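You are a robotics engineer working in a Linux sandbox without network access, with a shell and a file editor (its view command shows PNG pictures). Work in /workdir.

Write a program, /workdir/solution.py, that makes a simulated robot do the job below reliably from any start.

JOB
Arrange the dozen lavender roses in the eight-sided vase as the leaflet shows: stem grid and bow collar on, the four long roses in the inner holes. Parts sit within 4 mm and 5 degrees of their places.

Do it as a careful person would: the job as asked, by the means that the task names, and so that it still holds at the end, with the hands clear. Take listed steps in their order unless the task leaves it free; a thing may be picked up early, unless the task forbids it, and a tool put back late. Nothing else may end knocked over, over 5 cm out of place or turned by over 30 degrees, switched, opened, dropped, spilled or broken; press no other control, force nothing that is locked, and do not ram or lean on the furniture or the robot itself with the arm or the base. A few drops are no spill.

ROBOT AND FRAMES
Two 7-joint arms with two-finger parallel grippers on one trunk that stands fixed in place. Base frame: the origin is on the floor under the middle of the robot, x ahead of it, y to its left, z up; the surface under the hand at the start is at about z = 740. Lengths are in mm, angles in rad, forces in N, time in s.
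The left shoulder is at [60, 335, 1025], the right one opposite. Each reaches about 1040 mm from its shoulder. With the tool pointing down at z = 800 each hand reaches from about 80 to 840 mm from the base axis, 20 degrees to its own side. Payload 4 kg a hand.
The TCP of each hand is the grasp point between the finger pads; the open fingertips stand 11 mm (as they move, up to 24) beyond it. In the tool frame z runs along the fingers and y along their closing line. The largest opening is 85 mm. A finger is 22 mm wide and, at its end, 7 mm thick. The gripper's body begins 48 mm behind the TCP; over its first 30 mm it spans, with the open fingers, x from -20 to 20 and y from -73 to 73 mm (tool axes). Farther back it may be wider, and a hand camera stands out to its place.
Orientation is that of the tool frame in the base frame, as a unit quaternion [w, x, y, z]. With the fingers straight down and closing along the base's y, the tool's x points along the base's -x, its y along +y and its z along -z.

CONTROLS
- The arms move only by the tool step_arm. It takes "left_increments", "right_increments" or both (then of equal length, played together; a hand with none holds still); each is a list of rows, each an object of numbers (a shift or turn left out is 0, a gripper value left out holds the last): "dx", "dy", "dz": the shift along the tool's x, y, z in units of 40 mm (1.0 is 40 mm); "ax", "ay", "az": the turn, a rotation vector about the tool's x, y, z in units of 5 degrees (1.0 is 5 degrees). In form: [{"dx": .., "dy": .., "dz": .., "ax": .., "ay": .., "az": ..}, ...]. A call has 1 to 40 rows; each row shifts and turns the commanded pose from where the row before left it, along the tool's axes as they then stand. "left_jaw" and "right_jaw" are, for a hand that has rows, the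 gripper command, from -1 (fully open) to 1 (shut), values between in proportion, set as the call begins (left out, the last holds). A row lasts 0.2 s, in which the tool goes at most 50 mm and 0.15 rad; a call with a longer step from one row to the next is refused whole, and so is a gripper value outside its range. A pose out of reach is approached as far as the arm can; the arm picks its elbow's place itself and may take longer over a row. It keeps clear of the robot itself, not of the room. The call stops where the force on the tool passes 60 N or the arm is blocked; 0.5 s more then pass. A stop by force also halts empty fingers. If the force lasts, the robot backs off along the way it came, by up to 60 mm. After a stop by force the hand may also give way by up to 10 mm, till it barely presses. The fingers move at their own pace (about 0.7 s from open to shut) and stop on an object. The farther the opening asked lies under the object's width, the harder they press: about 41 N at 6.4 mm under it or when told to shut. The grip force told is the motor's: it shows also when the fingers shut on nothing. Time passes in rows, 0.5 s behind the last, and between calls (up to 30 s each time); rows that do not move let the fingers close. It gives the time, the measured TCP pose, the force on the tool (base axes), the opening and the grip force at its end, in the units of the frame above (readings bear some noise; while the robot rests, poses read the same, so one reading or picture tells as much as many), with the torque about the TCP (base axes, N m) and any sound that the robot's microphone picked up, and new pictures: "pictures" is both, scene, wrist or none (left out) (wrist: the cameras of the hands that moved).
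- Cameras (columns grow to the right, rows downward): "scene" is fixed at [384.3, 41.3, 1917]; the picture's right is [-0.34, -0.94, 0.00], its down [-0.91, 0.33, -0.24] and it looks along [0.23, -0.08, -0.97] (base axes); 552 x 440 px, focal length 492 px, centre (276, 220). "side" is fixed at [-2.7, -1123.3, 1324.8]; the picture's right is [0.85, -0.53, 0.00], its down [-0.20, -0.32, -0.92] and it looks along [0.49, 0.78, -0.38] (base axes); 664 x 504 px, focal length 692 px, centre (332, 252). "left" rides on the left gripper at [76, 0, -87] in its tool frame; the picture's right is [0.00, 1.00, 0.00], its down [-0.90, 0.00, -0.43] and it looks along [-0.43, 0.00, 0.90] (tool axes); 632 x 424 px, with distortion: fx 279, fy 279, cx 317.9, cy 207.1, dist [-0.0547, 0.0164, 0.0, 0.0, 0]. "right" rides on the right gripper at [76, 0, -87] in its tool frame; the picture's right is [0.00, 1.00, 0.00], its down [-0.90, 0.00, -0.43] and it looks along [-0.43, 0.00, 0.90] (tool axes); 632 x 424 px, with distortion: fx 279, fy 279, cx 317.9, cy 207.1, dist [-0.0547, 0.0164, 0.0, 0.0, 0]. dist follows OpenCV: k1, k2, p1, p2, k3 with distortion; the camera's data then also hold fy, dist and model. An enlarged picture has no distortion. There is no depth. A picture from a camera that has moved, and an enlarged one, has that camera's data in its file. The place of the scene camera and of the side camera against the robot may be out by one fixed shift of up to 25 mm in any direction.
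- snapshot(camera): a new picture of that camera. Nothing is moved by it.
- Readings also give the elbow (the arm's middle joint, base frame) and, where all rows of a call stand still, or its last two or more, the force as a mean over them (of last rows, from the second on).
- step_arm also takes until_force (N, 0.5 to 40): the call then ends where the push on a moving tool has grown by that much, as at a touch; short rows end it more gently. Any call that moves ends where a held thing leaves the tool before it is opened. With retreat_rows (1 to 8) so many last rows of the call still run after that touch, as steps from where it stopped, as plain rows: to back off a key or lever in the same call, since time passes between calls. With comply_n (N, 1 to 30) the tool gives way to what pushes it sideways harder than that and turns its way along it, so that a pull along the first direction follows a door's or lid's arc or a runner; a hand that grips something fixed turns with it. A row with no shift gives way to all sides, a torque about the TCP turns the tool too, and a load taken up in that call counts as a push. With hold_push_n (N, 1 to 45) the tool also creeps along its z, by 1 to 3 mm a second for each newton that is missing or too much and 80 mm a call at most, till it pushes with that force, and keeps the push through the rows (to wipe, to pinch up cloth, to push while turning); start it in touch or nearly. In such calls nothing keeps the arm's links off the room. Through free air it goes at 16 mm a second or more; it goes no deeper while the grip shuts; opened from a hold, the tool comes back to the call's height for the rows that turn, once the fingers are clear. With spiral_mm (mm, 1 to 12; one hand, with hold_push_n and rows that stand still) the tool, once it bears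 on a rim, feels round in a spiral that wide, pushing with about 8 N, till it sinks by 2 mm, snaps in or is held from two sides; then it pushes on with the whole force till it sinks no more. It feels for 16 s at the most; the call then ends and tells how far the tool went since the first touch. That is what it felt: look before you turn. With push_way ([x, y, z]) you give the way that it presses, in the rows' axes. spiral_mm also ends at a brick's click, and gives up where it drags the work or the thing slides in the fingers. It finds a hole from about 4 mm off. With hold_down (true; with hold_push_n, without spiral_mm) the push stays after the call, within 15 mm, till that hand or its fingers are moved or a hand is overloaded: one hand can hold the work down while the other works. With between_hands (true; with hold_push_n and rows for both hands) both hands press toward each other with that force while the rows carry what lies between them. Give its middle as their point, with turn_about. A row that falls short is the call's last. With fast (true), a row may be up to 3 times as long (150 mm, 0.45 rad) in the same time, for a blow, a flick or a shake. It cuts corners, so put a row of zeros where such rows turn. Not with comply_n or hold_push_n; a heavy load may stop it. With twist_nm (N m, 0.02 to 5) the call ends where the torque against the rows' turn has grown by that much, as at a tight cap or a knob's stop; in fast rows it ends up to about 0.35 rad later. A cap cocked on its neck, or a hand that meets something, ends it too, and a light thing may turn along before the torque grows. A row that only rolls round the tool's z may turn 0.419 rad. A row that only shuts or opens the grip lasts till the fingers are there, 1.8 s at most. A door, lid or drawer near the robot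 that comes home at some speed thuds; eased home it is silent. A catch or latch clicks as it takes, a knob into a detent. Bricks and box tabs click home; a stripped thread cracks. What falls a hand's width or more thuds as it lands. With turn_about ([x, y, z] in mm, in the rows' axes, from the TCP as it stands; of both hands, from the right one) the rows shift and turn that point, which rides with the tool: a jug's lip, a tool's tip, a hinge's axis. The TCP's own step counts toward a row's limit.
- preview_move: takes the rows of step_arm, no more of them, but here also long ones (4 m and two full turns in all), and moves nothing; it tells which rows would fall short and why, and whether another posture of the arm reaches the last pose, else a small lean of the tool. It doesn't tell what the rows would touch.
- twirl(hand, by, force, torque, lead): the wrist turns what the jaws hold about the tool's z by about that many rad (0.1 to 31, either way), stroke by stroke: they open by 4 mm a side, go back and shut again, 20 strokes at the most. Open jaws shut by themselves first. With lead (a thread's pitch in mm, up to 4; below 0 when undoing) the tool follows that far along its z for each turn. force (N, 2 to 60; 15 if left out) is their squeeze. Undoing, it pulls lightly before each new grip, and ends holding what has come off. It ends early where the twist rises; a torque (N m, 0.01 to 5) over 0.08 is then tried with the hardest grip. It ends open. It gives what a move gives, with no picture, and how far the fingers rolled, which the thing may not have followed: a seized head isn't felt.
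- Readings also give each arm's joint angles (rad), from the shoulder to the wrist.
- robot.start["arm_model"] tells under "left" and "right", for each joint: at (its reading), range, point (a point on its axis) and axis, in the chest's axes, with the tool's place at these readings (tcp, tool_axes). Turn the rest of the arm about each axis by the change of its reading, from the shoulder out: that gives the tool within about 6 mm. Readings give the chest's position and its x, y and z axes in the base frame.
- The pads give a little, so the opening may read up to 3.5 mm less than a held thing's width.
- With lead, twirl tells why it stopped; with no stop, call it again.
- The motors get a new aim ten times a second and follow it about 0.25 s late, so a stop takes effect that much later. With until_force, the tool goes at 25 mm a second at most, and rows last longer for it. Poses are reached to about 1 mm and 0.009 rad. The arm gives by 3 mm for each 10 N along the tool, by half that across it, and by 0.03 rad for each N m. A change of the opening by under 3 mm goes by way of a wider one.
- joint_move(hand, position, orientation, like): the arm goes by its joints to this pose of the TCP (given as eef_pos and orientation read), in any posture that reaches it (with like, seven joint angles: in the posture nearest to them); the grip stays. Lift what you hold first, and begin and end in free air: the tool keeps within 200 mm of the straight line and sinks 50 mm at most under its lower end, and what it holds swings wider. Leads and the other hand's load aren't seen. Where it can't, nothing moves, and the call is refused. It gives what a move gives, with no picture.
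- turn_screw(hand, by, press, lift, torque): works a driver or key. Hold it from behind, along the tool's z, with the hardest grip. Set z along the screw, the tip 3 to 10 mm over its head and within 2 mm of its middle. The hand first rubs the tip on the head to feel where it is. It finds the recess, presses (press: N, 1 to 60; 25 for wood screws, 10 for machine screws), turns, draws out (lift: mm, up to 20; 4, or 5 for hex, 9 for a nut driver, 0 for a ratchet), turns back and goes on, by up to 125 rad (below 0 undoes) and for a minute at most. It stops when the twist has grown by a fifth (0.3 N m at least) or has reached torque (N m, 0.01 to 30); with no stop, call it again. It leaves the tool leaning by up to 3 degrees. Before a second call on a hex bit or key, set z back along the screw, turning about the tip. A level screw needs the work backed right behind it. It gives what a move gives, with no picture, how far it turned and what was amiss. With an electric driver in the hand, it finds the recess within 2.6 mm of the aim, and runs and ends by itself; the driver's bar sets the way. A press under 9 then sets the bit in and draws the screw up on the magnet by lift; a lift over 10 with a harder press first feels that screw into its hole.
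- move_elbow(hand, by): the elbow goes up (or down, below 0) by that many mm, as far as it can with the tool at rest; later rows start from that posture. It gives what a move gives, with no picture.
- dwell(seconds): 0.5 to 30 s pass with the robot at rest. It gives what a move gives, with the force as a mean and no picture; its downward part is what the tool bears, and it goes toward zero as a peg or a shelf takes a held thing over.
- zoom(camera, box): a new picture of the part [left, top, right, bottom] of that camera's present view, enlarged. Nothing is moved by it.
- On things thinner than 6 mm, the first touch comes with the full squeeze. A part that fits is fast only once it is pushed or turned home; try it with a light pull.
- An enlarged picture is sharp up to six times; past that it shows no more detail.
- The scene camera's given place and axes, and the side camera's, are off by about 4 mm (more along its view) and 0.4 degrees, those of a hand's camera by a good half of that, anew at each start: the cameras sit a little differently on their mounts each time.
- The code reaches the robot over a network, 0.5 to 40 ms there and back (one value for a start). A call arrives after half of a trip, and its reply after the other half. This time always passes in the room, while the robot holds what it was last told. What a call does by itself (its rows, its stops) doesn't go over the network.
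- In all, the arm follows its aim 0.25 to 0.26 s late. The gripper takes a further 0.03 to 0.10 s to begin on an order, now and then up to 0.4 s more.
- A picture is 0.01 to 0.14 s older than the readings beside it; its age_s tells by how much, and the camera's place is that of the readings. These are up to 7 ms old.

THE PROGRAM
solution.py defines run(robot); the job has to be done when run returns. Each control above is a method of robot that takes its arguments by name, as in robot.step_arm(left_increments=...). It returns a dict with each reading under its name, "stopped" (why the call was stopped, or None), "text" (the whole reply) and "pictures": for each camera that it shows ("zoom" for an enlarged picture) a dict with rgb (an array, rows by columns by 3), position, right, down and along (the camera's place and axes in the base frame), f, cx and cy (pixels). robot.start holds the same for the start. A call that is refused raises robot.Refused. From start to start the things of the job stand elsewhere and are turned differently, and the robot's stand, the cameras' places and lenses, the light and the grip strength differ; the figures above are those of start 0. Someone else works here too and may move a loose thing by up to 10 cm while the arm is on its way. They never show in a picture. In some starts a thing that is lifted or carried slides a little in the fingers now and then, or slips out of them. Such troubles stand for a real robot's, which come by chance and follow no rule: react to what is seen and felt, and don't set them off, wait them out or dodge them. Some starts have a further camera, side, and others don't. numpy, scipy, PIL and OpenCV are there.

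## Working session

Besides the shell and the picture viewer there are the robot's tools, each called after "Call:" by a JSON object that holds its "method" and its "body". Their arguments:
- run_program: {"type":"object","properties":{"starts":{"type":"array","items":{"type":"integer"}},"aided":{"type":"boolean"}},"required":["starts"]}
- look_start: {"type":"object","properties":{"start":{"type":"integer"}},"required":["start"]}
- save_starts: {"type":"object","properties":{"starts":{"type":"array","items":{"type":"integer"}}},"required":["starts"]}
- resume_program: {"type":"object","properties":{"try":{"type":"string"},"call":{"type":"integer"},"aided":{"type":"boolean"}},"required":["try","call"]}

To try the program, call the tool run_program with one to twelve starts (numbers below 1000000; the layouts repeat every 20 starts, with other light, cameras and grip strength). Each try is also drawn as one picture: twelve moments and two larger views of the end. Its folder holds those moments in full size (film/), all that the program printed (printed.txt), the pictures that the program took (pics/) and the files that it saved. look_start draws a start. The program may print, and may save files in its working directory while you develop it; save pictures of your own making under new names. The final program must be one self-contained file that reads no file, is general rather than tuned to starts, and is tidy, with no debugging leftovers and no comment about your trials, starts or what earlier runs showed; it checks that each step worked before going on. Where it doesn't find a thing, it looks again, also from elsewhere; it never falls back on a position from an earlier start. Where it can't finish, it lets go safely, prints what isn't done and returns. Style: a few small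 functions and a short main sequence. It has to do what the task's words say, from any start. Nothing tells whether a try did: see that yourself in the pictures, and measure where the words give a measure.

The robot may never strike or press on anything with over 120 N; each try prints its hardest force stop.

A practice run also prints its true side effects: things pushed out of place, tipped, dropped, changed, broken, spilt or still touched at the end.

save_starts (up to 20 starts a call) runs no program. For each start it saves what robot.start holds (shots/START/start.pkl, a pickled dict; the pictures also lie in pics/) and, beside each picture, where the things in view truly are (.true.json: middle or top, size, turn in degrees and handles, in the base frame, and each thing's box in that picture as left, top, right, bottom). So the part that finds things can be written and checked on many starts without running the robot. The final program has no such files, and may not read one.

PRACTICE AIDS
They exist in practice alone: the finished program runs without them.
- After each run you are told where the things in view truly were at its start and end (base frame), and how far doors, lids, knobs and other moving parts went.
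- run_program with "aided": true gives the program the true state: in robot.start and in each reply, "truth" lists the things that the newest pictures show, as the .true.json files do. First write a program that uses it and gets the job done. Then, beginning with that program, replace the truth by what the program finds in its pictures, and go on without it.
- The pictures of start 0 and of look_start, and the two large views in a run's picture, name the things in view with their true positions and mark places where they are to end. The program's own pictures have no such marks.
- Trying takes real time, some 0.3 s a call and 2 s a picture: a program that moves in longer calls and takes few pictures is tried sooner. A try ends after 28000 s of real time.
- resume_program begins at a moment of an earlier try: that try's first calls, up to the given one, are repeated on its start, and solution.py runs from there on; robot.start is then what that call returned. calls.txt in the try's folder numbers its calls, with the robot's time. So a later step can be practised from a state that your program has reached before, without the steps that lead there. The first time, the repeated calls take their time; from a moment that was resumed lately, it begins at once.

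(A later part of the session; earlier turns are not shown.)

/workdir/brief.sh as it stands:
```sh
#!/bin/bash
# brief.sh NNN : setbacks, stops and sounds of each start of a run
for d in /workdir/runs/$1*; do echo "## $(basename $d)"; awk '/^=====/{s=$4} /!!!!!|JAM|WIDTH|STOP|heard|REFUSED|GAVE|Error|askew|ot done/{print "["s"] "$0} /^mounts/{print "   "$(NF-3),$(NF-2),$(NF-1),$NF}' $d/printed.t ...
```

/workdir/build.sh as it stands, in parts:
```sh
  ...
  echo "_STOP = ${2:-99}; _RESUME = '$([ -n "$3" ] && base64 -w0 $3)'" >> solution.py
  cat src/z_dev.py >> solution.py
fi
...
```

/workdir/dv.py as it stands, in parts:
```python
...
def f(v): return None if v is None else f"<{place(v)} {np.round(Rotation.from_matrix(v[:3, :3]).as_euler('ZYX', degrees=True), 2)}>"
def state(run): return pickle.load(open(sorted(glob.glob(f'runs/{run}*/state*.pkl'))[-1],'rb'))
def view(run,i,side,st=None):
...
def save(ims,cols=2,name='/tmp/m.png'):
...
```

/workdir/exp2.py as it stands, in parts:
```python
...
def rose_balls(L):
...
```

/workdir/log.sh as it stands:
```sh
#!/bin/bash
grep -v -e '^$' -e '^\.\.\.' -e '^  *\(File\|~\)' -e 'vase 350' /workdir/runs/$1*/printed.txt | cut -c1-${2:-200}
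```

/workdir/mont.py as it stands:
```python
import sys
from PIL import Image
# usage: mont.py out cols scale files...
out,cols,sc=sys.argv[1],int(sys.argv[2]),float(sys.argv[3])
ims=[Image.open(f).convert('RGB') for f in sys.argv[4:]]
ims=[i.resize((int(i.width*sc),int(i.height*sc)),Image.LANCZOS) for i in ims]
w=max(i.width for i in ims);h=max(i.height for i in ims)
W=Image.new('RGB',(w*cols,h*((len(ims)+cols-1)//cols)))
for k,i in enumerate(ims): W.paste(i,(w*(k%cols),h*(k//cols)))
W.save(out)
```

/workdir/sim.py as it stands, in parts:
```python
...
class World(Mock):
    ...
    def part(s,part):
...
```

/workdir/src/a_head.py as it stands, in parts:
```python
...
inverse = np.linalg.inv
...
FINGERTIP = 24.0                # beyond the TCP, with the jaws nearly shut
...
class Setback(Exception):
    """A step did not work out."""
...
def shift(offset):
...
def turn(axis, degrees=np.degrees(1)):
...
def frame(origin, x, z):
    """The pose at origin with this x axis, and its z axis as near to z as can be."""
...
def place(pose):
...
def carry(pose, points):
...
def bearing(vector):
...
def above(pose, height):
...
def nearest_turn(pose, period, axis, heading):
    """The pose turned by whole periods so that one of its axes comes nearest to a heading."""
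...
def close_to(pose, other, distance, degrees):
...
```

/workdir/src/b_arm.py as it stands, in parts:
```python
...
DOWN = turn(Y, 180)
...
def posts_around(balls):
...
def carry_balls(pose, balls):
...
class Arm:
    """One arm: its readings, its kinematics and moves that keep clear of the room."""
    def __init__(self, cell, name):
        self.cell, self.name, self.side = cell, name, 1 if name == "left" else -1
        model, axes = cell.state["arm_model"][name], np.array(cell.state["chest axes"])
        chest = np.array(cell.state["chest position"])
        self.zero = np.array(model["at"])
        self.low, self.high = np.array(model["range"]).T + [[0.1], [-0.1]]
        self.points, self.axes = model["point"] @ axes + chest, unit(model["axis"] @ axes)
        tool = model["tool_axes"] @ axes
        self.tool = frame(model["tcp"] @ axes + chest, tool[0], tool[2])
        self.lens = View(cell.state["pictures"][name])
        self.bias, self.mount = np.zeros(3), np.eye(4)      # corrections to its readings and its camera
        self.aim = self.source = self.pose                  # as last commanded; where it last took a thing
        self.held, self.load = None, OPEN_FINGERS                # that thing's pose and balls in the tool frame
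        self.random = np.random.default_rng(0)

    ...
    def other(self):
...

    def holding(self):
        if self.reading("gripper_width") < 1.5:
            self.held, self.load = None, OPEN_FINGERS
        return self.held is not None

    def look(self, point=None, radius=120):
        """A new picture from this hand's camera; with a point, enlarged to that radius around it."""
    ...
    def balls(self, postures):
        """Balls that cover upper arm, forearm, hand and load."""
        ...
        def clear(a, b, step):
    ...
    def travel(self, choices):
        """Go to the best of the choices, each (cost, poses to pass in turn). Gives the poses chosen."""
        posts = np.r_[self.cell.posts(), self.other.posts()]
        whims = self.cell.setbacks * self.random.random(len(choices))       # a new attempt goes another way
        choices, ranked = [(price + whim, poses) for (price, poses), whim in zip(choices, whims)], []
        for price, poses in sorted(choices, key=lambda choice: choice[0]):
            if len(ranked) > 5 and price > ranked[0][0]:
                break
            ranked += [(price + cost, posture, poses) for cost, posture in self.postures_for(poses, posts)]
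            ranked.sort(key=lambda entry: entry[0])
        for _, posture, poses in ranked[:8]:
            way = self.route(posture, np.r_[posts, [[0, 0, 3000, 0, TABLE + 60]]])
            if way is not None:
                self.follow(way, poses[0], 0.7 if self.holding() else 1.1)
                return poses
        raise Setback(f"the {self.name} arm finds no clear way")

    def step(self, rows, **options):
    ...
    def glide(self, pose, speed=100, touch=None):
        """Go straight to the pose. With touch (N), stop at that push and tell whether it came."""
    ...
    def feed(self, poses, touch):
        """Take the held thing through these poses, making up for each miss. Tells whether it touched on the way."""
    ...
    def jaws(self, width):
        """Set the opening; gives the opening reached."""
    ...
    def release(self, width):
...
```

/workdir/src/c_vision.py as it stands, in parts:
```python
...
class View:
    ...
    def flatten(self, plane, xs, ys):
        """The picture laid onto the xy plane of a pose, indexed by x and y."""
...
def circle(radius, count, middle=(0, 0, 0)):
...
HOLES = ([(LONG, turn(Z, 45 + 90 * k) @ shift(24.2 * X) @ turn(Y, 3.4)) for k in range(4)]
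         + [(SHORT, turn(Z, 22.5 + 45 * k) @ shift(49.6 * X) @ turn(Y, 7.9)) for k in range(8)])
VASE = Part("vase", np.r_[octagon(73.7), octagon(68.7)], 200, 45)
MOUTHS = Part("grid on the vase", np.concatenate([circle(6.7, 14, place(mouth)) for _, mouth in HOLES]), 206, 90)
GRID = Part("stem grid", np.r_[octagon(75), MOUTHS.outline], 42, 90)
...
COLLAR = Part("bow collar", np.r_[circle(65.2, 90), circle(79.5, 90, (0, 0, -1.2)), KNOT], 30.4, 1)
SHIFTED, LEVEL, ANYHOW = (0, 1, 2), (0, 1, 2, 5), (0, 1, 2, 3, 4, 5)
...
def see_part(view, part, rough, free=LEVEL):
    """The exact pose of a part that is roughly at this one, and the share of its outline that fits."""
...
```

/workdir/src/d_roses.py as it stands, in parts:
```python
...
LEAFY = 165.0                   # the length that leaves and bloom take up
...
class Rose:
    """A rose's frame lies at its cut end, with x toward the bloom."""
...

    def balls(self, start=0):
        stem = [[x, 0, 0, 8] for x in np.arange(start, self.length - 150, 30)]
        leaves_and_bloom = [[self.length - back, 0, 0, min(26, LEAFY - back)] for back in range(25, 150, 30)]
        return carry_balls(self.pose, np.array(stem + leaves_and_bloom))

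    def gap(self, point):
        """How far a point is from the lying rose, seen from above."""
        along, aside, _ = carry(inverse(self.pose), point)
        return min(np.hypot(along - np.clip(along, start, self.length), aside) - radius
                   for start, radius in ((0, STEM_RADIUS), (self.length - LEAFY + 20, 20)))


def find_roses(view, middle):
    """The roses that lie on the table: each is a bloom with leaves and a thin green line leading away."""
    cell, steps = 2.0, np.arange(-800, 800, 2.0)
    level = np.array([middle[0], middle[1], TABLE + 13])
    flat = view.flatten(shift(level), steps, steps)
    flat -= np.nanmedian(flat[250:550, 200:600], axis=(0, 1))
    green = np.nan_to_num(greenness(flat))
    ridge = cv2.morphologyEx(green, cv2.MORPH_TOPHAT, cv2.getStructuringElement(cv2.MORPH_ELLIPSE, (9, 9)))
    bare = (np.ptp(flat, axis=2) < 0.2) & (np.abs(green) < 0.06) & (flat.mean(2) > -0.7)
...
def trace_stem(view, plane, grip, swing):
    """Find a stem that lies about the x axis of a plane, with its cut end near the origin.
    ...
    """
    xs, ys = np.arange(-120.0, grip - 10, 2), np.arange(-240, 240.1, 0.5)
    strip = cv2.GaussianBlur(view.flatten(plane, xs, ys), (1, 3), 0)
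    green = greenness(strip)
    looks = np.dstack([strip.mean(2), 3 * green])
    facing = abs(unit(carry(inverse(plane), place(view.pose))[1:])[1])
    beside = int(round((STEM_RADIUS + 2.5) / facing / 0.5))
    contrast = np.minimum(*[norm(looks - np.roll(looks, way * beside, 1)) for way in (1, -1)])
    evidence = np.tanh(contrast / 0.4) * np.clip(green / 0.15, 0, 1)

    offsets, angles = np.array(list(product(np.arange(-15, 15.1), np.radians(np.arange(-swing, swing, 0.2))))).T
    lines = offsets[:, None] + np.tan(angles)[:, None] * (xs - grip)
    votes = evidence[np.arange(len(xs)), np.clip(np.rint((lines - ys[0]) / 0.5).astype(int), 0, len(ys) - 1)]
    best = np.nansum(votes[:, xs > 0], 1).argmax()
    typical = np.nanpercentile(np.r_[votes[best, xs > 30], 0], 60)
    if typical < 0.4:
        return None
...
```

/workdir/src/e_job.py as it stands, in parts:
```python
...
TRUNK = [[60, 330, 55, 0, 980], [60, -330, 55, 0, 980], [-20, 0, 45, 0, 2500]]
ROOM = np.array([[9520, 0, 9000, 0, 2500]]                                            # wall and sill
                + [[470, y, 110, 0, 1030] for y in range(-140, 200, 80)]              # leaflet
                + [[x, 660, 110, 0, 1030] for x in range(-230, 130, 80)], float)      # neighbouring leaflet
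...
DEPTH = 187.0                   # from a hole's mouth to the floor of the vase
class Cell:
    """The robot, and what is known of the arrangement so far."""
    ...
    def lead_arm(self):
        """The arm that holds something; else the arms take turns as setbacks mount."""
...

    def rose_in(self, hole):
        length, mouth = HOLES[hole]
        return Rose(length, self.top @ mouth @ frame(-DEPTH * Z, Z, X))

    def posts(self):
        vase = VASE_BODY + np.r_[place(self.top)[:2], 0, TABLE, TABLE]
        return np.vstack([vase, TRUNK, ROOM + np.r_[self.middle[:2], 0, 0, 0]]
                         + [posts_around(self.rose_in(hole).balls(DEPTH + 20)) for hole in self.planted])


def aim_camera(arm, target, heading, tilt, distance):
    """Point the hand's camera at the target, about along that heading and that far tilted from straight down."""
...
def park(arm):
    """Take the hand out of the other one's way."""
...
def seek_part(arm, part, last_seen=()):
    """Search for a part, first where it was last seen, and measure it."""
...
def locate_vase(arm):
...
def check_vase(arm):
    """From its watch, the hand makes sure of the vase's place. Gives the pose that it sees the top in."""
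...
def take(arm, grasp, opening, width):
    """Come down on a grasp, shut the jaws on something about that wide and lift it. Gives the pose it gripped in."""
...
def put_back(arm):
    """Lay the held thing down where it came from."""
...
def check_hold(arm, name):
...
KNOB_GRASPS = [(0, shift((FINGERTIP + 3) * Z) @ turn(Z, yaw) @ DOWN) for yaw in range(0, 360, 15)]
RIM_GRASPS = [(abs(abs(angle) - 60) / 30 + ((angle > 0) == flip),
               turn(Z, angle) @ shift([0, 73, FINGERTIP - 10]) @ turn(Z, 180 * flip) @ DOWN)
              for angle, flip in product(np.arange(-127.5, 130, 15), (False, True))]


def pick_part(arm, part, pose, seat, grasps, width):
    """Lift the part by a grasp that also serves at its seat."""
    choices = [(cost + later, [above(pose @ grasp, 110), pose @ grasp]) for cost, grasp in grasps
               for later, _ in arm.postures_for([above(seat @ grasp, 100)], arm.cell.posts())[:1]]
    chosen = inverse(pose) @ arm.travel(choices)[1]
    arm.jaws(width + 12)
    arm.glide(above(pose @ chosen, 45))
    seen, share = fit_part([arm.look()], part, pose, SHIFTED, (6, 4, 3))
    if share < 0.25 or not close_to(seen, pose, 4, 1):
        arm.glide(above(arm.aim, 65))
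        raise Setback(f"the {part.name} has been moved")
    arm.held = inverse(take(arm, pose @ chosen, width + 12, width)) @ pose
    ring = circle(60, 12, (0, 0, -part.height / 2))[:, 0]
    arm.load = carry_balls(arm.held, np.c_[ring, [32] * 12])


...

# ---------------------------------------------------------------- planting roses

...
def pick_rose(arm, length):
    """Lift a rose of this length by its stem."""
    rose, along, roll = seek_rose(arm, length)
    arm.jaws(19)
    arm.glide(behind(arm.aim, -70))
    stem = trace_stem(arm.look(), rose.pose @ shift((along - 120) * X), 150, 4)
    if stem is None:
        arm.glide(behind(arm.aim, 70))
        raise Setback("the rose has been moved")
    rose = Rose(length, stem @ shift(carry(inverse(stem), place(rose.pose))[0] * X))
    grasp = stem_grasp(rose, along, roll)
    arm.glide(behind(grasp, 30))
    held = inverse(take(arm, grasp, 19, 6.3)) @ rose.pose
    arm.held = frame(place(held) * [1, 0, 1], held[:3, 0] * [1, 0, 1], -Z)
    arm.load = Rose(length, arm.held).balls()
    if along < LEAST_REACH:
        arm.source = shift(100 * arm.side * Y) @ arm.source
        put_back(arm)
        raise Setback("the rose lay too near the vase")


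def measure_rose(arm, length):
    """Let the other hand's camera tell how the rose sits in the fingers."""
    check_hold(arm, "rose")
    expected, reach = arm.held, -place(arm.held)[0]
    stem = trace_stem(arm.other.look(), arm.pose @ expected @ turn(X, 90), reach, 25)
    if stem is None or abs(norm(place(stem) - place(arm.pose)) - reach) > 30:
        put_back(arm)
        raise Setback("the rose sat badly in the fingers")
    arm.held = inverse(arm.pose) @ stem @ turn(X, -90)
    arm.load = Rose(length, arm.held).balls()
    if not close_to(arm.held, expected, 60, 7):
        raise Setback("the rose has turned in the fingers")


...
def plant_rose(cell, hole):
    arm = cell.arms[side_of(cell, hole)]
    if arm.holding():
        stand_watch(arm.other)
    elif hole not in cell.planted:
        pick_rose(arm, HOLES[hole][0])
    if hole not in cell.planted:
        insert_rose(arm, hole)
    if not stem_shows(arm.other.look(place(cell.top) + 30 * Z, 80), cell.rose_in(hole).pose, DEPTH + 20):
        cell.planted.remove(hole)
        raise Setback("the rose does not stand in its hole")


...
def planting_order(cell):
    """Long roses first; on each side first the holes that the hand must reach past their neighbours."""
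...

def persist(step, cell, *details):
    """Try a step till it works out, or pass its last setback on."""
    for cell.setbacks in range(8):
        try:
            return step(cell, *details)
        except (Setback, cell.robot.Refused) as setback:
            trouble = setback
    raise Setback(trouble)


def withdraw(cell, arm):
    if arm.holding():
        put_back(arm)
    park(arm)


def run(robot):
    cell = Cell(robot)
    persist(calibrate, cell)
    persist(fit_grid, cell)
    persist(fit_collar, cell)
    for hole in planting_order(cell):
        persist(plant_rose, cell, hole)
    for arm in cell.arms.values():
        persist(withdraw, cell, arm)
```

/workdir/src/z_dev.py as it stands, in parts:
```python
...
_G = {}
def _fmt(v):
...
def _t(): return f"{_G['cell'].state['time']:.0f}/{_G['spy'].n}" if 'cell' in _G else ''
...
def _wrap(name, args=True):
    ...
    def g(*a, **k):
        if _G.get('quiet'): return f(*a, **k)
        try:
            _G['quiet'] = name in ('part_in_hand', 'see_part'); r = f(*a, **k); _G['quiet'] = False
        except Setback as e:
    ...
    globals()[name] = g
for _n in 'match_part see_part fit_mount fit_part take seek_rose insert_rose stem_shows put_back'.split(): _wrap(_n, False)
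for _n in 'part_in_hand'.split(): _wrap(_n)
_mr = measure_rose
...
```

```bash
cd /workdir && ls runs/025_start12/pics/*.png | xargs -n1 basename | tr '\n' ' '; echo; grep -n -e snapshot -e zoom runs/025_start12/calls.txt | awk '{print $1}' | cut -d: -f2 | tr '\n' ' '
```

```text
000_left.png 000_right.png 000_scene.png 000_side.png 005_right.png 006_scene.png 010_zoom.png 014_zoom.png 017_zoom.png 021_zoom.png 025_zoom.png 028_zoom.png 035_left.png 036_scene.png 040_zoom.png 046_zoom.png 048_zoom.png 052_zoom.png 056_zoom.png 059_zoom.png 065_zoom.png 066_left.png 067_scene.png 072_zoom.png 080_left.png 092_zoom.png 093_left.png 094_zoom.png 107_zoom.png 108_left.png 109_scene.png 112_zoom.png 119_left.png 131_zoom.png 132_left.png 133_zoom.png 145_zoom.png 148_left.png 157_left.png 167_zoom.png 168_right.png 171_zoom.png 179_zoom.png 183_left.png 190_left.png 200_zoom.png 201_right.png 203_zoom.png 211_zoom.png 215_right.png 225_right.png 235_zoom.png 236_left.png 238_zoom.png 245_zoom.png 249_right.png 255_right.png 265_zoom.png 266_left.png 268_zoom.png 276_zoom.png 280_right.png 286_right.png 298_zoom.png 299_left.png 301_zoom.png 309_zoom.png 312_right.png 318_right.png 331_zoom.png 332_left.png 334_zoom.png 342_zoom.png 345_right.png 351_right.png 362_zoom.png 363_left.png 365_zoom.png 369_zoom.png 370_left.png 372_zoom.png 379_zoom.png 384_right.png 391_right.png 401_right.png 410_zoom.png 411_left.png 413_zoom.png 421_zoom.png 426_left.png 436_left.png 446_zoom.png 447_right.png 449_zoom.png 457_zoom.png 460_left.png 466_left.png 479_zoom.png 480_right.png 492_left.png 498_left.png 512_zoom.png 513_right.png 525_left.png 532_left.png 541_zoom.png 542_right.png 551_left.png 557_left.png 567_zoom.png 568_right.png 578_left.png 585_left.png 593_left.png 598_left.png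 607_zoom.png 608_right.png 610_zoom.png 618_zoom.png 621_left.png 627_left.png 637_zoom.png 638_right.png 640_zoom.png 648_zoom.png 653_left.png 660_left.png 670_left.png 680_zoom.png 681_right.png 683_zoom.png 690_zoom.png 699_side.png 700_scene.png 
4 5 8 11 14 17 20 23 28 29 32 36 38 41 44 47 51 52 53 57 63 73 74 75 86 87 88 91 97 107 108 109 120 122 130 139 140 142 149 153 159 168 169 171 178 182 191 200 201 203 210 213 219 228 229 231 238 242 248 259 260 262 269 272 278 289 290 292 299 302 308 318 319 321 325 326 328 335 339 346 355 364 365 367 374 379 388 398 399 401 408 411 417 429 430 441 447 459 460 472 478 487 488 497 502 512 513 523 529 537 542 551 552 554 561 564 570 580 581 583 590 595 602 612 621 622 624 631 640 641 
```

```bash
cd /workdir && python3 mont.py /tmp/m.png 2 1.3 runs/025_start12/pics/{480_right,568_right,608_right,332_left}.png
```

```text
(no output)
```

View /tmp/m.png

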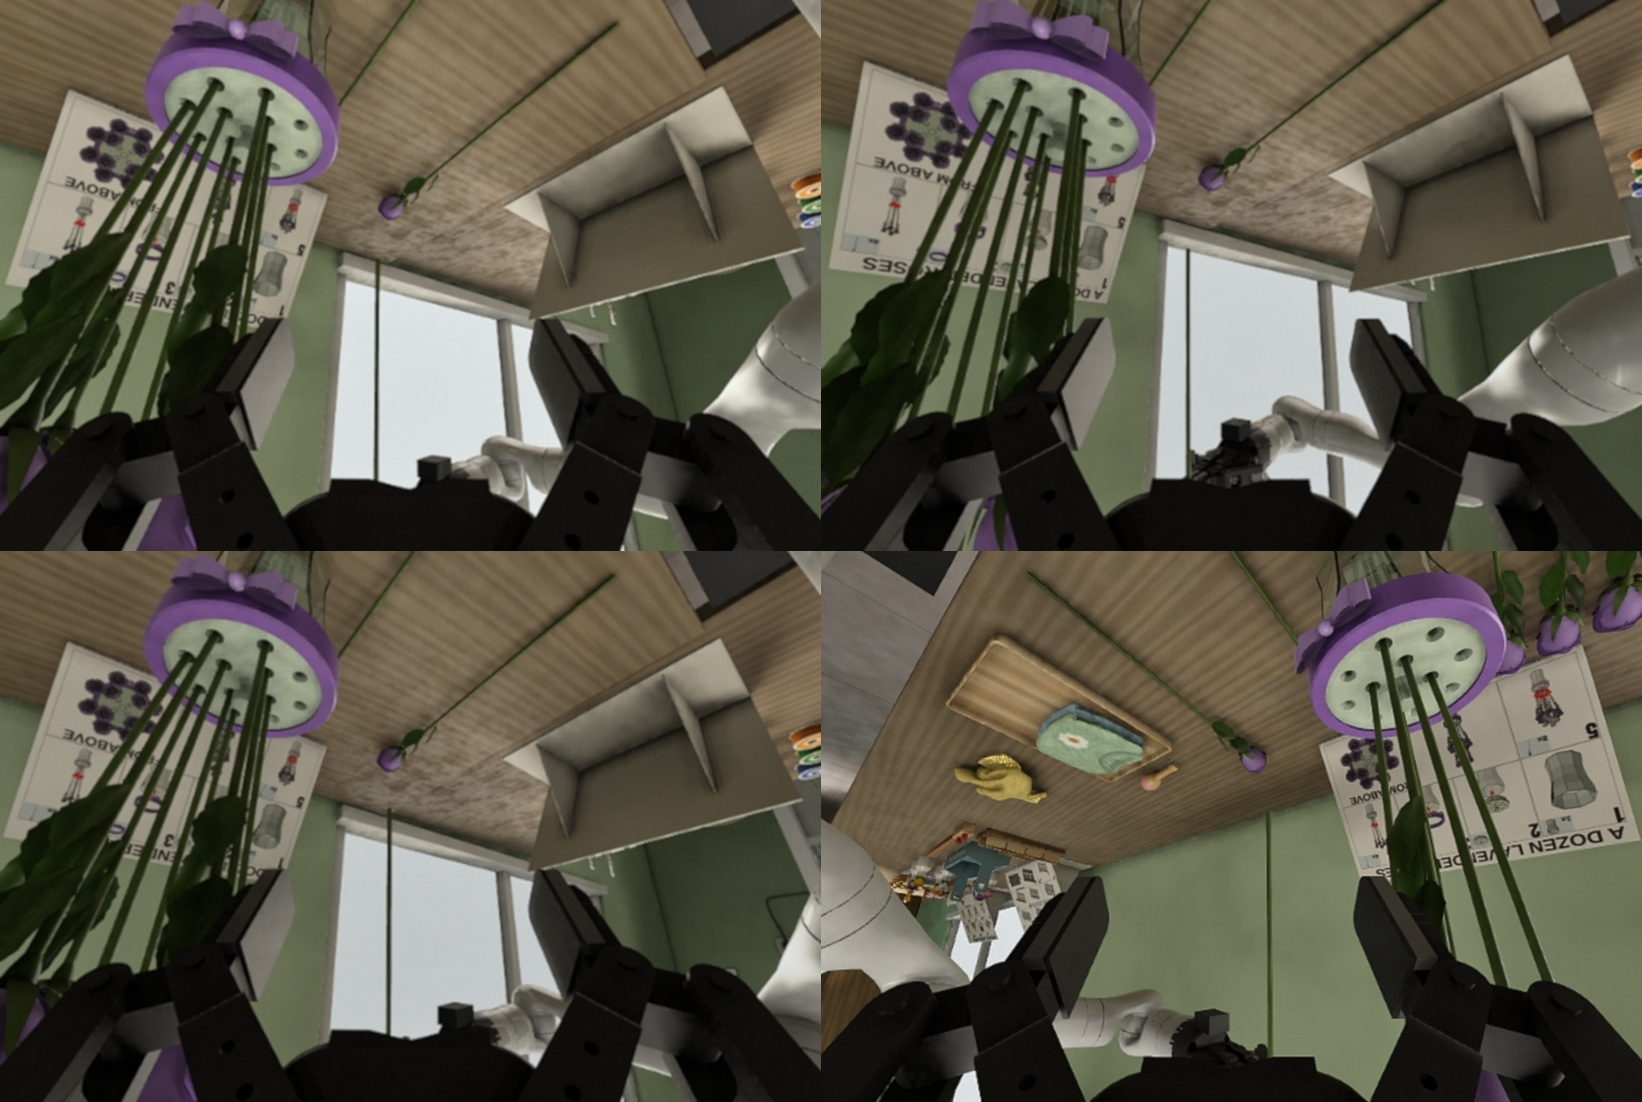

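```bash
cd /workdir && ./log.sh 025_start12 170 | sed -n '/step 2 /,/step 3 /p' | tail -14; cat > /tmp/t.py <<'E'
from dv import *
st=state('025_start12'); v=view('025_start12',145,1,st)
p,s=see_part(v,COLLAR,nearest_turn(above(st['top'],2.5),90,-Y,180)); print(f(p),s)
ims=[]
for z in(-5,-13):
    fl=v.flatten(p@shift(z*Z),np.arange(-60,60,.125),np.arange(-120,-50,.125)).transpose(1,0,2)
    im=np.uint8(np.clip(np.nan_to_num(np.exp(fl))*110,0,255)).copy()
    for x in range(-60,60,10): cv2.line(im,((x+60)*8,0),((x+60)*8,600),(255,255,0) if x else (255,0,0),1)
    for y in range(-120,-50,10): cv2.line(im,(0,(y+120)*8),(1000,(y+120)*8),(255,255,0),1)
    ims.append(im)
save(ims+[v.rgb,view('025_start12',133,-1,st).rgb])
E
PYTHONPATH=. python3 /tmp/t.py
```

```text
184/97 fit_part  bow collar -> (<[624.2 -10.6 771.3] [89.6  0.   0. ]> 0.71)
    186/98 glide touch False [614.2 -82.5 784.1] left [-0.   0.4 -0.6] F [ 0.5 -0.9  0.4] w 26.2
190/101 take left 26.50 14.50 -> <[614.1 -82.9 785.8] [ -7.8  -0.  179.9]>
      TRUE bow c(625,-11,887 y92 t1)
203/107 see_part  grid on the vase -> (<[452.2  -8.2 945. ] [22.5  0.   0. ]> 0.88)
      TRUE bow c(448,-12,1035 y-65 t1)
203/109 part_in_hand left bow collar -> <[ -1.9 -73.8  13.9] [-101.3    0.8 -179.7]>
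    207/111 glide touch False [ 436.3   62.3 1007.8] left [ 0.2 -0.1 -0.9] F [ 0.2 -0.4 -1.4] w 13.9
    208/112 glide touch False [436.6  62.4 993.5] left [ 0.7 -0.1 -0.7] F [ 0.4  0.7 -0.3] w 13.9
    210/113 glide touch False [436.1  62.9 981.5] left [ 0.6  0.4 -0.7] F [0.2 0.1 0.1] w 13.9
    211/114 glide touch False [435.8  61.6 969.3] left [ 0.4 -0.6  1. ] F [0.2 0.5 2.6] w 13.9
220/120 see_part  bow collar -> (<[452.5 -10.  947.9] [-68.8   0.    0. ]> 0.80)
      TRUE bow c(445,-12,933 y-69 t0)
===== 220/120 step 3 plant_rose (1) <[452.3  -9.5 946.2] [22.6  0.   0. ]>Traceback (most recent call last):
  File "/tmp/t.py", line 1, in <module>
    from dv import *
  File "/workdir/dv.py", line 1, in <module>
    from lib import *
  File "/workdir/lib.py", line 10, in <module>
    import cv2
ModuleNotFoundError: No module named 'cv2'
```

View /tmp/m.png

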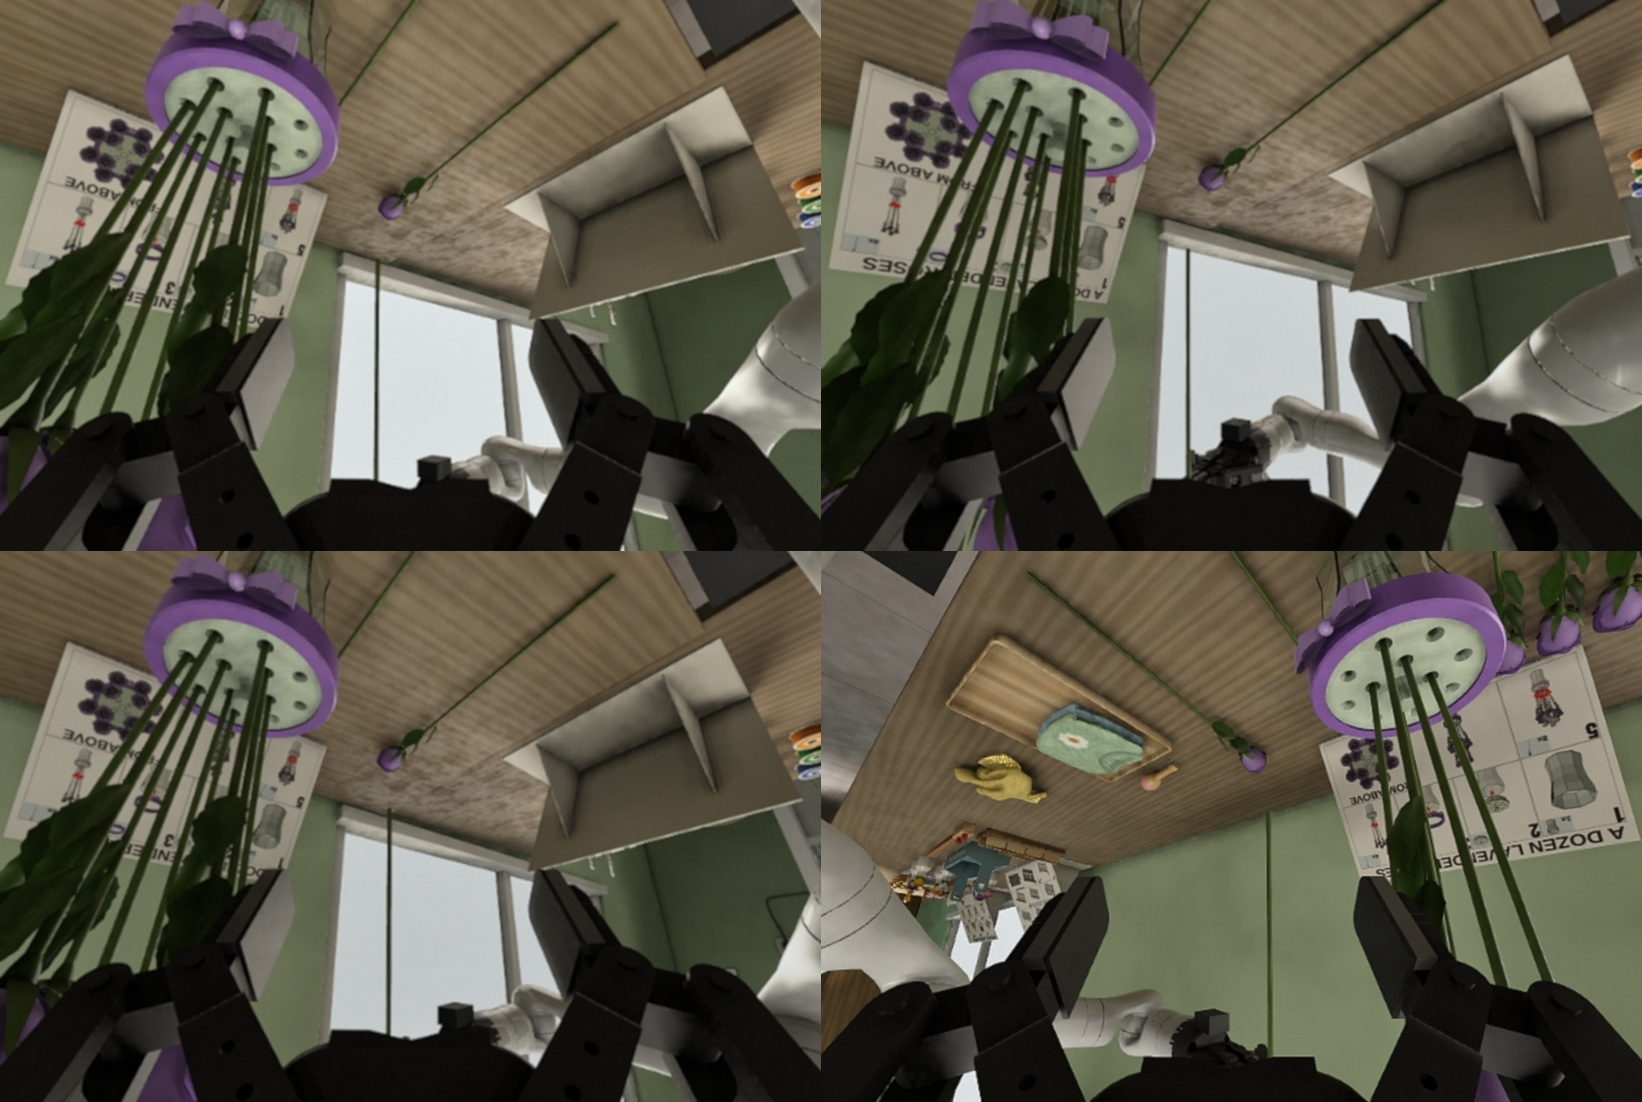

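```bash
cd /workdir && cp /tmp/t.py t14.py && python3 t14.py
```

```text
<[452.48  -9.98 947.92] [-68.77   0.     0.  ]> 0.7941176470588235
```

View /tmp/m.png

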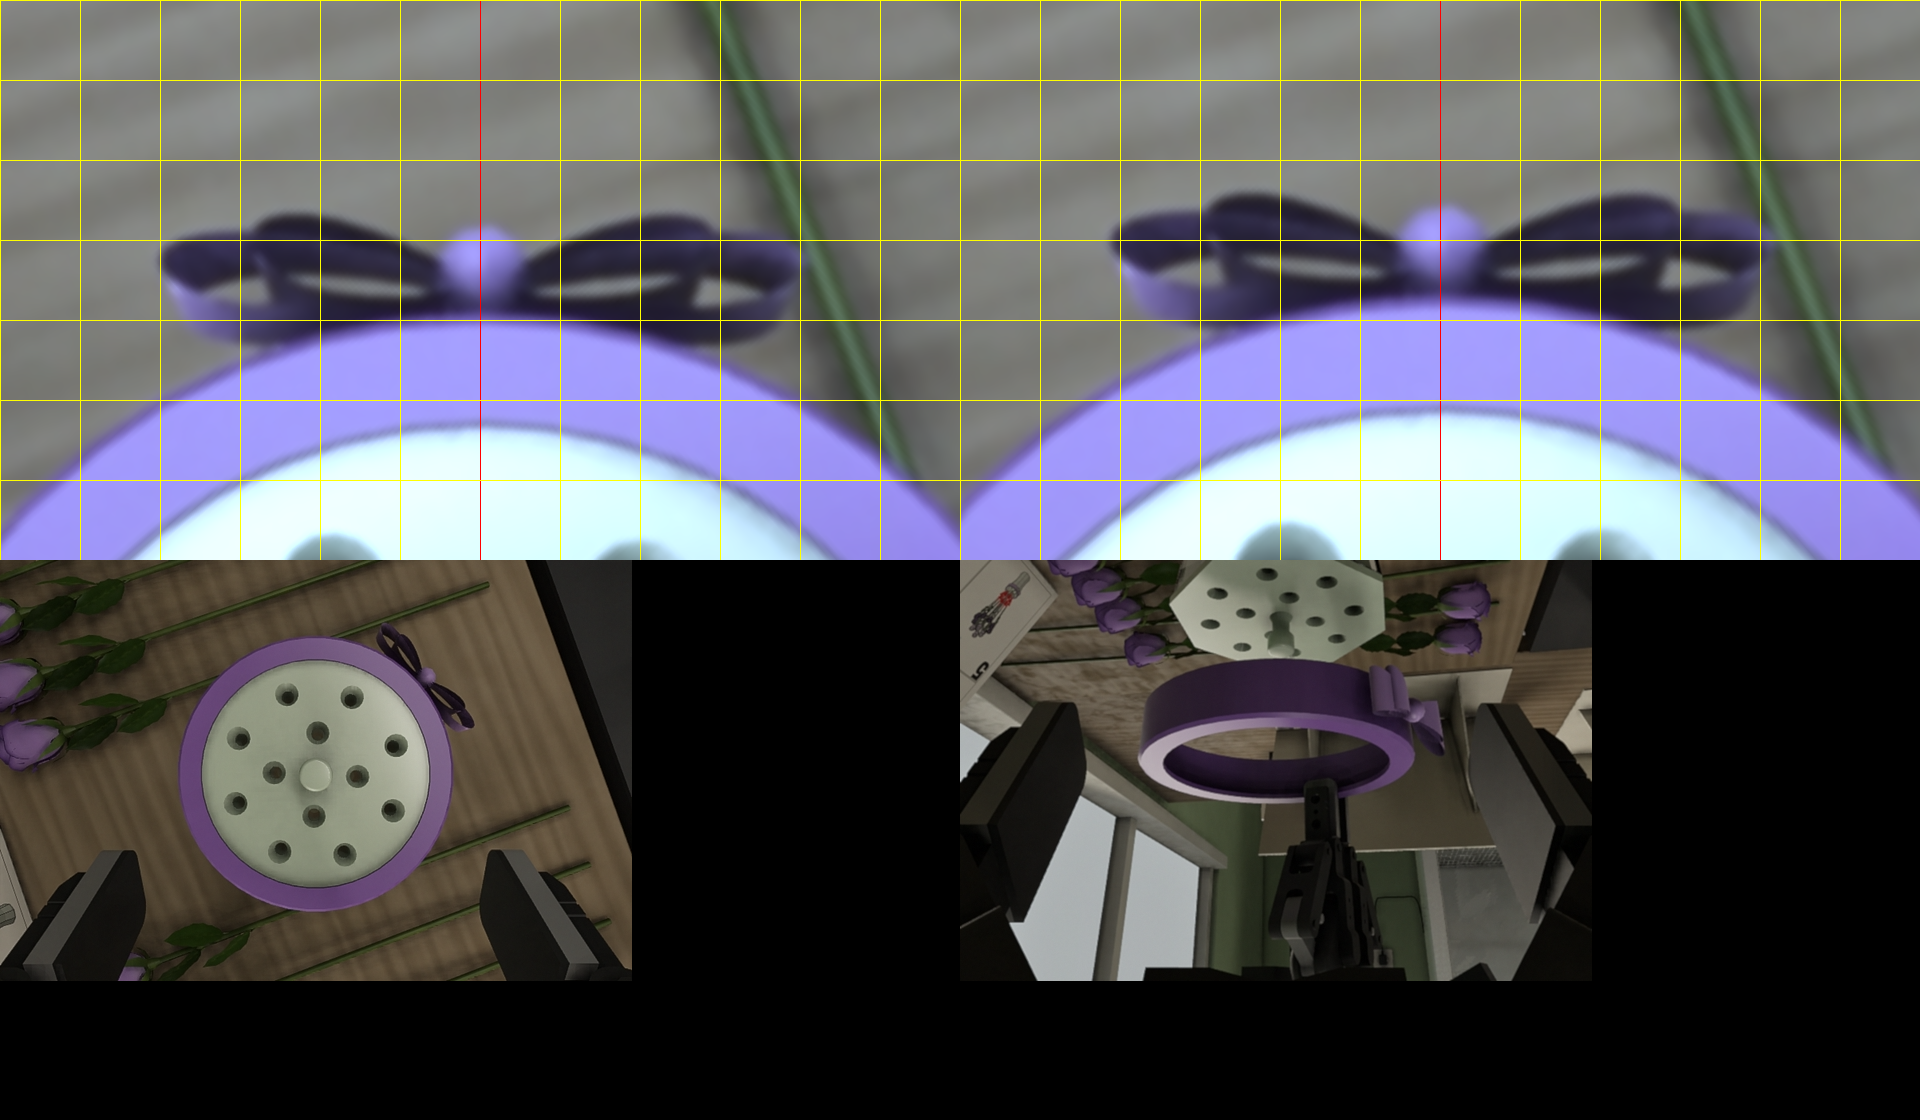

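```bash
cd /workdir && python3 - <<'E'
import re
def sub(path,a,b):
    s=open(path).read(); assert s.count(a)==1,(a,s.count(a)); open(path,'w').write(s.replace(a,b))
def between(path,a,b,new):
    s=open(path).read(); i=s.index(a); j=s.index(b,i) if b else len(s); open(path,'w').write(s[:i]+new+s[j:])
J='src/e_job.py'; A='src/b_arm.py'
between(J,'    arm.held = inverse(take(arm, pose @ chosen','# ---------------------------------------------------------------- planting roses','''    arm.hold(inverse(take(arm, pose @ chosen, width + 12, width)) @ pose, RING)


def measure_held_part(arm, part):
    """Let both hands' cameras tell how the part sits in the fingers."""
    check_hold(arm, part.name)
    expected, views = arm.held, [arm.look(), arm.other.look(place(arm.pose @ arm.held))]
    slides = [shift(arm.random.normal([0, 0, 12], [3, 0, 3])) @ turn(Y, pivot) @ shift(-12 * Z)
              for pivot in range(-42, 43)]
    pose, share = max((fit_part(views[:1], part, arm.pose @ slide @ expected, ANYHOW, (20, 12, 7, 5, 4))
                       for slide in slides), key=lambda fit: fit[1])
    if share < 0.4:
        put_back(arm)
        raise Setback(f"the {part.name} sat badly in the fingers")
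    arm.hold(inverse(arm.pose) @ fit_part(views, part, pose, ANYHOW)[0], RING)
    if not close_to(arm.held, expected, 30, 7):
        raise Setback(f"the {part.name} has turned in the fingers")


def set_down(arm, part, seat, stop, opening):
    """Lower the held part onto its seat and let go, at a touch or that high over it."""
    aim_camera(arm.other, place(seat), 80 * arm.side, 58, 390)
    check_hold(arm, part.name)
    arm.travel([(0, [above(seat, height) @ inverse(arm.held) for height in (100, 50)])])
    check_vase(arm.other)
    measure_held_part(arm, part)
    with suppress(Setback):         # what slips out here drops onto the seat
        arm.glide(above(seat, 60) @ inverse(arm.held))
        arm.feed([above(seat, height) for height in (45, 30, 18, stop)], 6)
    arm.release(opening)
    arm.glide(above(arm.aim, 80))


def fit_grid(cell):
    def seat_for(grid):
        return nearest_turn(above(cell.top, MOUTHS.height - VASE.height), 45, X, bearing(grid[:, 0]))

    arm = cell.lead_arm()
    if not arm.holding():
        locate_vase(arm)
        grid = seek_part(arm, GRID)
        pick_part(arm, GRID, grid, seat_for(grid), KNOB_GRASPS, 17)
    seat = seat_for(arm.source @ arm.held)
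    set_down(arm, GRID, seat, -4, 45)
    grid = seek_part(arm, MOUTHS, [seat])
    if place(grid)[2] > place(seat)[2] + 3:
        pick_part(arm, GRID, grid, seat, KNOB_GRASPS, 17)
        raise Setback("the stem grid sat askew")
    cell.top, cell.crown = grid, MOUTHS


def turn_collar(arm, collar, seat):
    """Turn the seated collar toward its place, with the fingertips against one end of the bow."""
    angle = np.clip(bearing((inverse(collar) @ seat)[:, 0]), -20, 20)
    start, end = (collar @ turn(Z, by) @ shift([-51 * np.sign(angle), -88, FINGERTIP - 14])
                  for by in (-5 * np.sign(angle), angle))
    over, start, end = arm.travel([(0, [pose @ turn(Z, yaw) @ DOWN for pose in (above(start, 100), start, end)])
                                   for yaw in (0, 180)])
    arm.jaws(0)
    if not arm.glide(start, 25, touch=5):
        arm.glide(end, 10, touch=5)
        arm.glide(start)
    arm.glide(over)


def fit_collar(cell):
    arm = cell.lead_arm()
    for _ in range(5):
        seat = nearest_turn(above(cell.top, 2.5), 90, -Y, 180)
        if arm.holding():
            set_down(arm, COLLAR, seat, 4, 26)
            locate_vase(arm)
            continue
        collar = seek_part(arm, COLLAR, [seat])
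        if close_to(collar, seat, 3.5, 3):
            return
        if close_to(collar, seat, 6, 180):
            turn_collar(arm, collar, seat)
        else:
            pick_part(arm, COLLAR, collar, seat, RIM_GRASPS, 14.5)
    raise Setback("the bow collar sits askew")


''')
sub(J,'''False, True))]


def pick_part''','''False, True))]
RING = np.c_[circle(60, 12, (0, 0, -18))[:, 0], [32] * 12]      # balls that cover either part


def pick_part''')
sub(J,'''    arm.held = frame(place(held) * [1, 0, 1], held[:3, 0] * [1, 0, 1], -Z)
    arm.load = Rose(length, arm.held).balls()
''','''    arm.hold(frame(place(held) * [1, 0, 1], held[:3, 0] * [1, 0, 1], -Z), rose_balls(length))
''')
sub(J,'''    stem = trace_stem(arm.other.look(), arm.pose @ expected @ turn(X, 90), reach, 25)
''','''    plane = arm.pose @ expected @ turn(X, 90)
    stem = trace_stem(arm.other.look(carry(plane, 110 * X), 180), plane, reach, 25)
''')
sub(J,'''    arm.held = inverse(arm.pose) @ stem @ turn(X, -90)
    arm.load = Rose(length, arm.held).balls()
''','''    arm.hold(inverse(arm.pose) @ stem @ turn(X, -90), rose_balls(length))
''')
sub(J,'''    def rose_in(self, hole):
        length, mouth = HOLES[hole]
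        return Rose(length, self.top @ mouth @ frame(-DEPTH * Z, Z, X))
''','''    def stem_in(self, hole):
        """The pose of a rose that stands in this hole."""
        return self.top @ HOLES[hole][1] @ frame(-DEPTH * Z, Z, X)
''')
sub(J,'''        return np.vstack([vase, TRUNK, ROOM + np.r_[self.middle[:2], 0, 0, 0]]
                         + [posts_around(self.rose_in(hole).balls(DEPTH + 20)) for hole in self.planted])
''','''        roses = [carry_balls(self.stem_in(hole), rose_balls(HOLES[hole][0], DEPTH + 20)) for hole in self.planted]
        return np.vstack([vase, TRUNK, ROOM + np.r_[self.middle[:2], 0, 0, 0], *map(posts_around, roses)])
''')
sub(J,'cell.rose_in(hole).pose,','cell.stem_in(hole),')
between('src/d_roses.py','    def balls(self, start=0):','    def gap(self','')
sub('src/d_roses.py','def find_roses(','''def rose_balls(length, start=0):
    """Balls that cover a rose in its own frame, from x = start on."""
    stem = [[x, 0, 0, 8] for x in np.arange(start, length - 150, 30)]
    leaves_and_bloom = [[length - back, 0, 0, min(26, LEAFY - back)] for back in range(25, 150, 30)]
    return np.array(stem + leaves_and_bloom)


def find_roses(''')
sub('src/d_roses.py','np.clip(green / 0.15, 0, 1)','np.clip(green / 0.12, 0, 1)')
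between(J,'def persist(',None,'''def persist(step, cell, *details):
    """Try a step till it works out."""
    name = step.__name__.replace("_", " ")
    for cell.setbacks in range(12):
        try:
            return step(cell, *details)
        except (Setback, cell.robot.Refused) as setback:
            print(f"{name}: {setback}")
    raise Setback(name)


def withdraw(cell):
    """Lay down what is still held, and take the hands clear."""
    for arm in sorted(cell.arms.values(), key=Arm.holding):
        if arm.holding():
            put_back(arm)
        park(arm)


def run(robot):
    cell = Cell(robot)
    try:
        persist(calibrate, cell)
        persist(fit_grid, cell)
        persist(fit_collar, cell)
        for hole in planting_order(cell):
            persist(plant_rose, cell, hole)
    except Setback as step:
        print(f"Not done: '{step}' and what follows it; {len(cell.planted)} of {len(HOLES)} roses are in the vase.")
    with suppress(Setback):
        persist(withdraw, cell)
''')
sub(A,'''        whims = self.cell.setbacks * self.random.random(len(choices))       # a new attempt goes another way
''','''        whims = min(self.cell.setbacks, 3) * self.random.random(len(choices))       # a new attempt goes another way
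''')
sub(A,'''OPEN_FINGERS                # that thing's''','''OPEN_FINGERS           # that thing's''')
sub(A,'''    def holding(self):''','''    def hold(self, pose, balls):
        """Note how a thing, covered by these balls, sits in the hand."""
        self.held, self.load = pose, carry_balls(pose, balls)

    def holding(self):''')
D='src/z_dev.py'
sub(D,"name in ('part_in_hand', 'see_part')","name in ('see_part',)")
between(D,"for _n in 'part_in_hand'","_mr = ",'''_mh = measure_held_part
def measure_held_part(arm, part):
    global fit_part
    fp, S = fit_part, []
    def g(*a): r = fp(*a); S.append(r[1]); return r
    fit_part = g; _G['quiet'] = True
    try: _mh(arm, part)
    finally: fit_part = fp; _G['quiet'] = False; print(_t(), 'held part', _fmt(arm.held), 'shares', _fmt(tuple(sorted(S[:-1])[-3:] + S[-1:])))
''')
E
sed -i 's/stem_shows put_back/stem_shows put_back turn_collar/' src/z_dev.py; grep -n "def plant_rose" -A14 src/e_job.py
```

```text
386:def plant_rose(cell, hole):
387-    arm = cell.arms[side_of(cell, hole)]
388-    if arm.holding():
389-        stand_watch(arm.other)
390-    elif hole not in cell.planted:
391-        pick_rose(arm, HOLES[hole][0])
392-    if hole not in cell.planted:
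393-        insert_rose(arm, hole)
394-    if not stem_shows(arm.other.look(place(cell.top) + 30 * Z, 80), cell.stem_in(hole), DEPTH + 20):
395-        cell.planted.remove(hole)
396-        raise Setback("the rose does not stand in its hole")
397-
398-
399-def side_of(cell, hole):
400-    return 1 if wrap(bearing((cell.top @ HOLES[hole][1])[:3, 0]) + 5) > 0 else -1
```

```bash
cd /workdir && ./brief.sh 022; ./log.sh 022 150 | grep -e eight -e '=====' -e 'vase(' | head -30;  ./log.sh 025_start0 150 | grep -e '=====' | head -30
```

```text
## 022_start1
      1 [1] 151/75 !!!!! SETBACK the left arm finds no clear way
      2 [8]    REFUSED joint_move it found no way there; nothing moved
      8 [9]    REFUSED joint_move it found no way there; nothing moved
      1 [9] 576/318 !!!!! SETBACK the right arm finds no clear way
      8 [9]    REFUSED joint_move it found no way there; nothing moved
      1 [9] 577/319 !!!!! SETBACK the right arm finds no clear way
      8 [9]    REFUSED joint_move it found no way there; nothing moved
      1 [9] 579/320 !!!!! SETBACK the right arm finds no clear way
      6 [9]    REFUSED joint_move it found no way there; nothing moved
      1 [10]    REFUSED joint_move it found no way there; nothing moved
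      1 [12] 760/417 !!!!! SETBACK the stem did not go down its hole
      1 [13] 822/454 !!!!! SETBACK the vase has been moved
      5 [13]    REFUSED joint_move it found no way there; nothing moved
      1    real 1196 cpu 92
504 913.5 s snapshot
===== 0/0 step 0 calibrate () <[439.  143.9 940. ] [6. 0. 0.]>
===== 109/50 step 1 fit_grid () <[439.  143.9 940. ] [6. 0. 0.]>
===== 179/93 step 2 fit_collar () <[440.4 141.7 946. ] [4.7 0.  0. ]>
===== 233/127 step 3 plant_rose (0) <[440.4 141.7 946. ] [4.7 0.  0. ]>
===== 282/155 step 4 plant_rose (1) <[440.4 141.7 946. ] [4.7 0.  0. ]>
===== 329/183 step 5 plant_rose (3) <[440.4 141.7 946. ] [4.7 0.  0. ]>
===== 382/212 step 6 plant_rose (2) <[440.4 141.7 946. ] [4.7 0.  0. ]>
===== 430/240 step 7 plant_rose (11) <[440.4 141.7 946. ] [4.7 0.  0. ]>
===== 488/270 step 8 plant_rose (8) <[440.4 141.7 946. ] [4.7 0.  0. ]>
===== 546/301 step 9 plant_rose (10) <[440.4 141.7 946. ] [4.7 0.  0. ]>
===== 605/334 step 10 plant_rose (9) <[440.4 141.7 946. ] [4.7 0.  0. ]>
===== 661/364 step 11 plant_rose (4) <[440.4 141.7 946. ] [4.7 0.  0. ]>
===== 724/395 step 12 plant_rose (7) <[440.4 141.7 946. ] [4.7 0.  0. ]>
===== 780/430 step 13 plant_rose (5) <[440.4 141.7 946. ] [4.7 0.  0. ]>
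===== 850/469 step 14 plant_rose (6) <[440.4 143.6 945.1] [3.4 0.  0. ]>
===== 895/496 step 15 withdraw (left) <[440.4 143.6 945.1] [3.4 0.  0. ]>
===== 908/500 step 16 withdraw (right) <[440.4 143.6 945.1] [3.4 0.  0. ]>
END eight(441,143,840 y-86 t0) stem (440,143,938 y-87 t0) bow c(433,144,933 y-87 t0) long (411,169,1108 y-75 t5) long (463,170,1109 y-97 t4) long (465
===== 0/0 step 0 calibrate () <[546.2  -9.  940. ] [21.  0.  0.]>
===== 95/44 step 1 fit_grid () <[546.2  -9.  940. ] [21.  0.  0.]>
===== 157/80 step 2 fit_collar () <[549.9 -10.2 946.7] [22.3  0.   0. ]>
===== 242/129 step 3 plant_rose (1) <[549.9 -10.2 946.7] [22.3  0.   0. ]>
===== 295/158 step 4 plant_rose (0) <[551.  -10.5 946. ] [22.3  0.   0. ]>
===== 343/186 step 5 plant_rose (3) <[550.9 -10.5 945.9] [22.3  0.   0. ]>
===== 398/217 step 6 plant_rose (2) <[551.5 -11.  945.1] [22.3  0.   0. ]>
===== 446/245 step 7 plant_rose (7) <[551.6 -11.3 945.5] [22.3  0.   0. ]>
===== 498/275 step 8 plant_rose (10) <[551.9 -11.3 945.4] [22.3  0.   0. ]>
===== 549/305 step 9 plant_rose (8) <[552.9 -11.3 945.4] [22.4  0.   0. ]>
===== 600/334 step 10 plant_rose (9) <[553.7 -11.3 945.3] [22.8  0.   0. ]>
===== 651/363 step 11 plant_rose (11) <[553.2 -11.3 945.3] [23.  0.  0.]>
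===== 709/393 step 12 plant_rose (4) <[553.  -10.7 945.7] [23.  0.  0.]>
===== 761/423 step 13 plant_rose (6) <[553.  -10.6 945.7] [23.  0.  0.]>
===== 811/452 step 14 plant_rose (5) <[553.  -10.6 945.8] [23.  0.  0.]>
===== 895/492 step 15 withdraw (left) <[552.8 -10.6 946.1] [23.  0.  0.]>
===== 907/496 step 16 withdraw (right) <[552.8 -10.6 946.1] [23.  0.  0.]>
```

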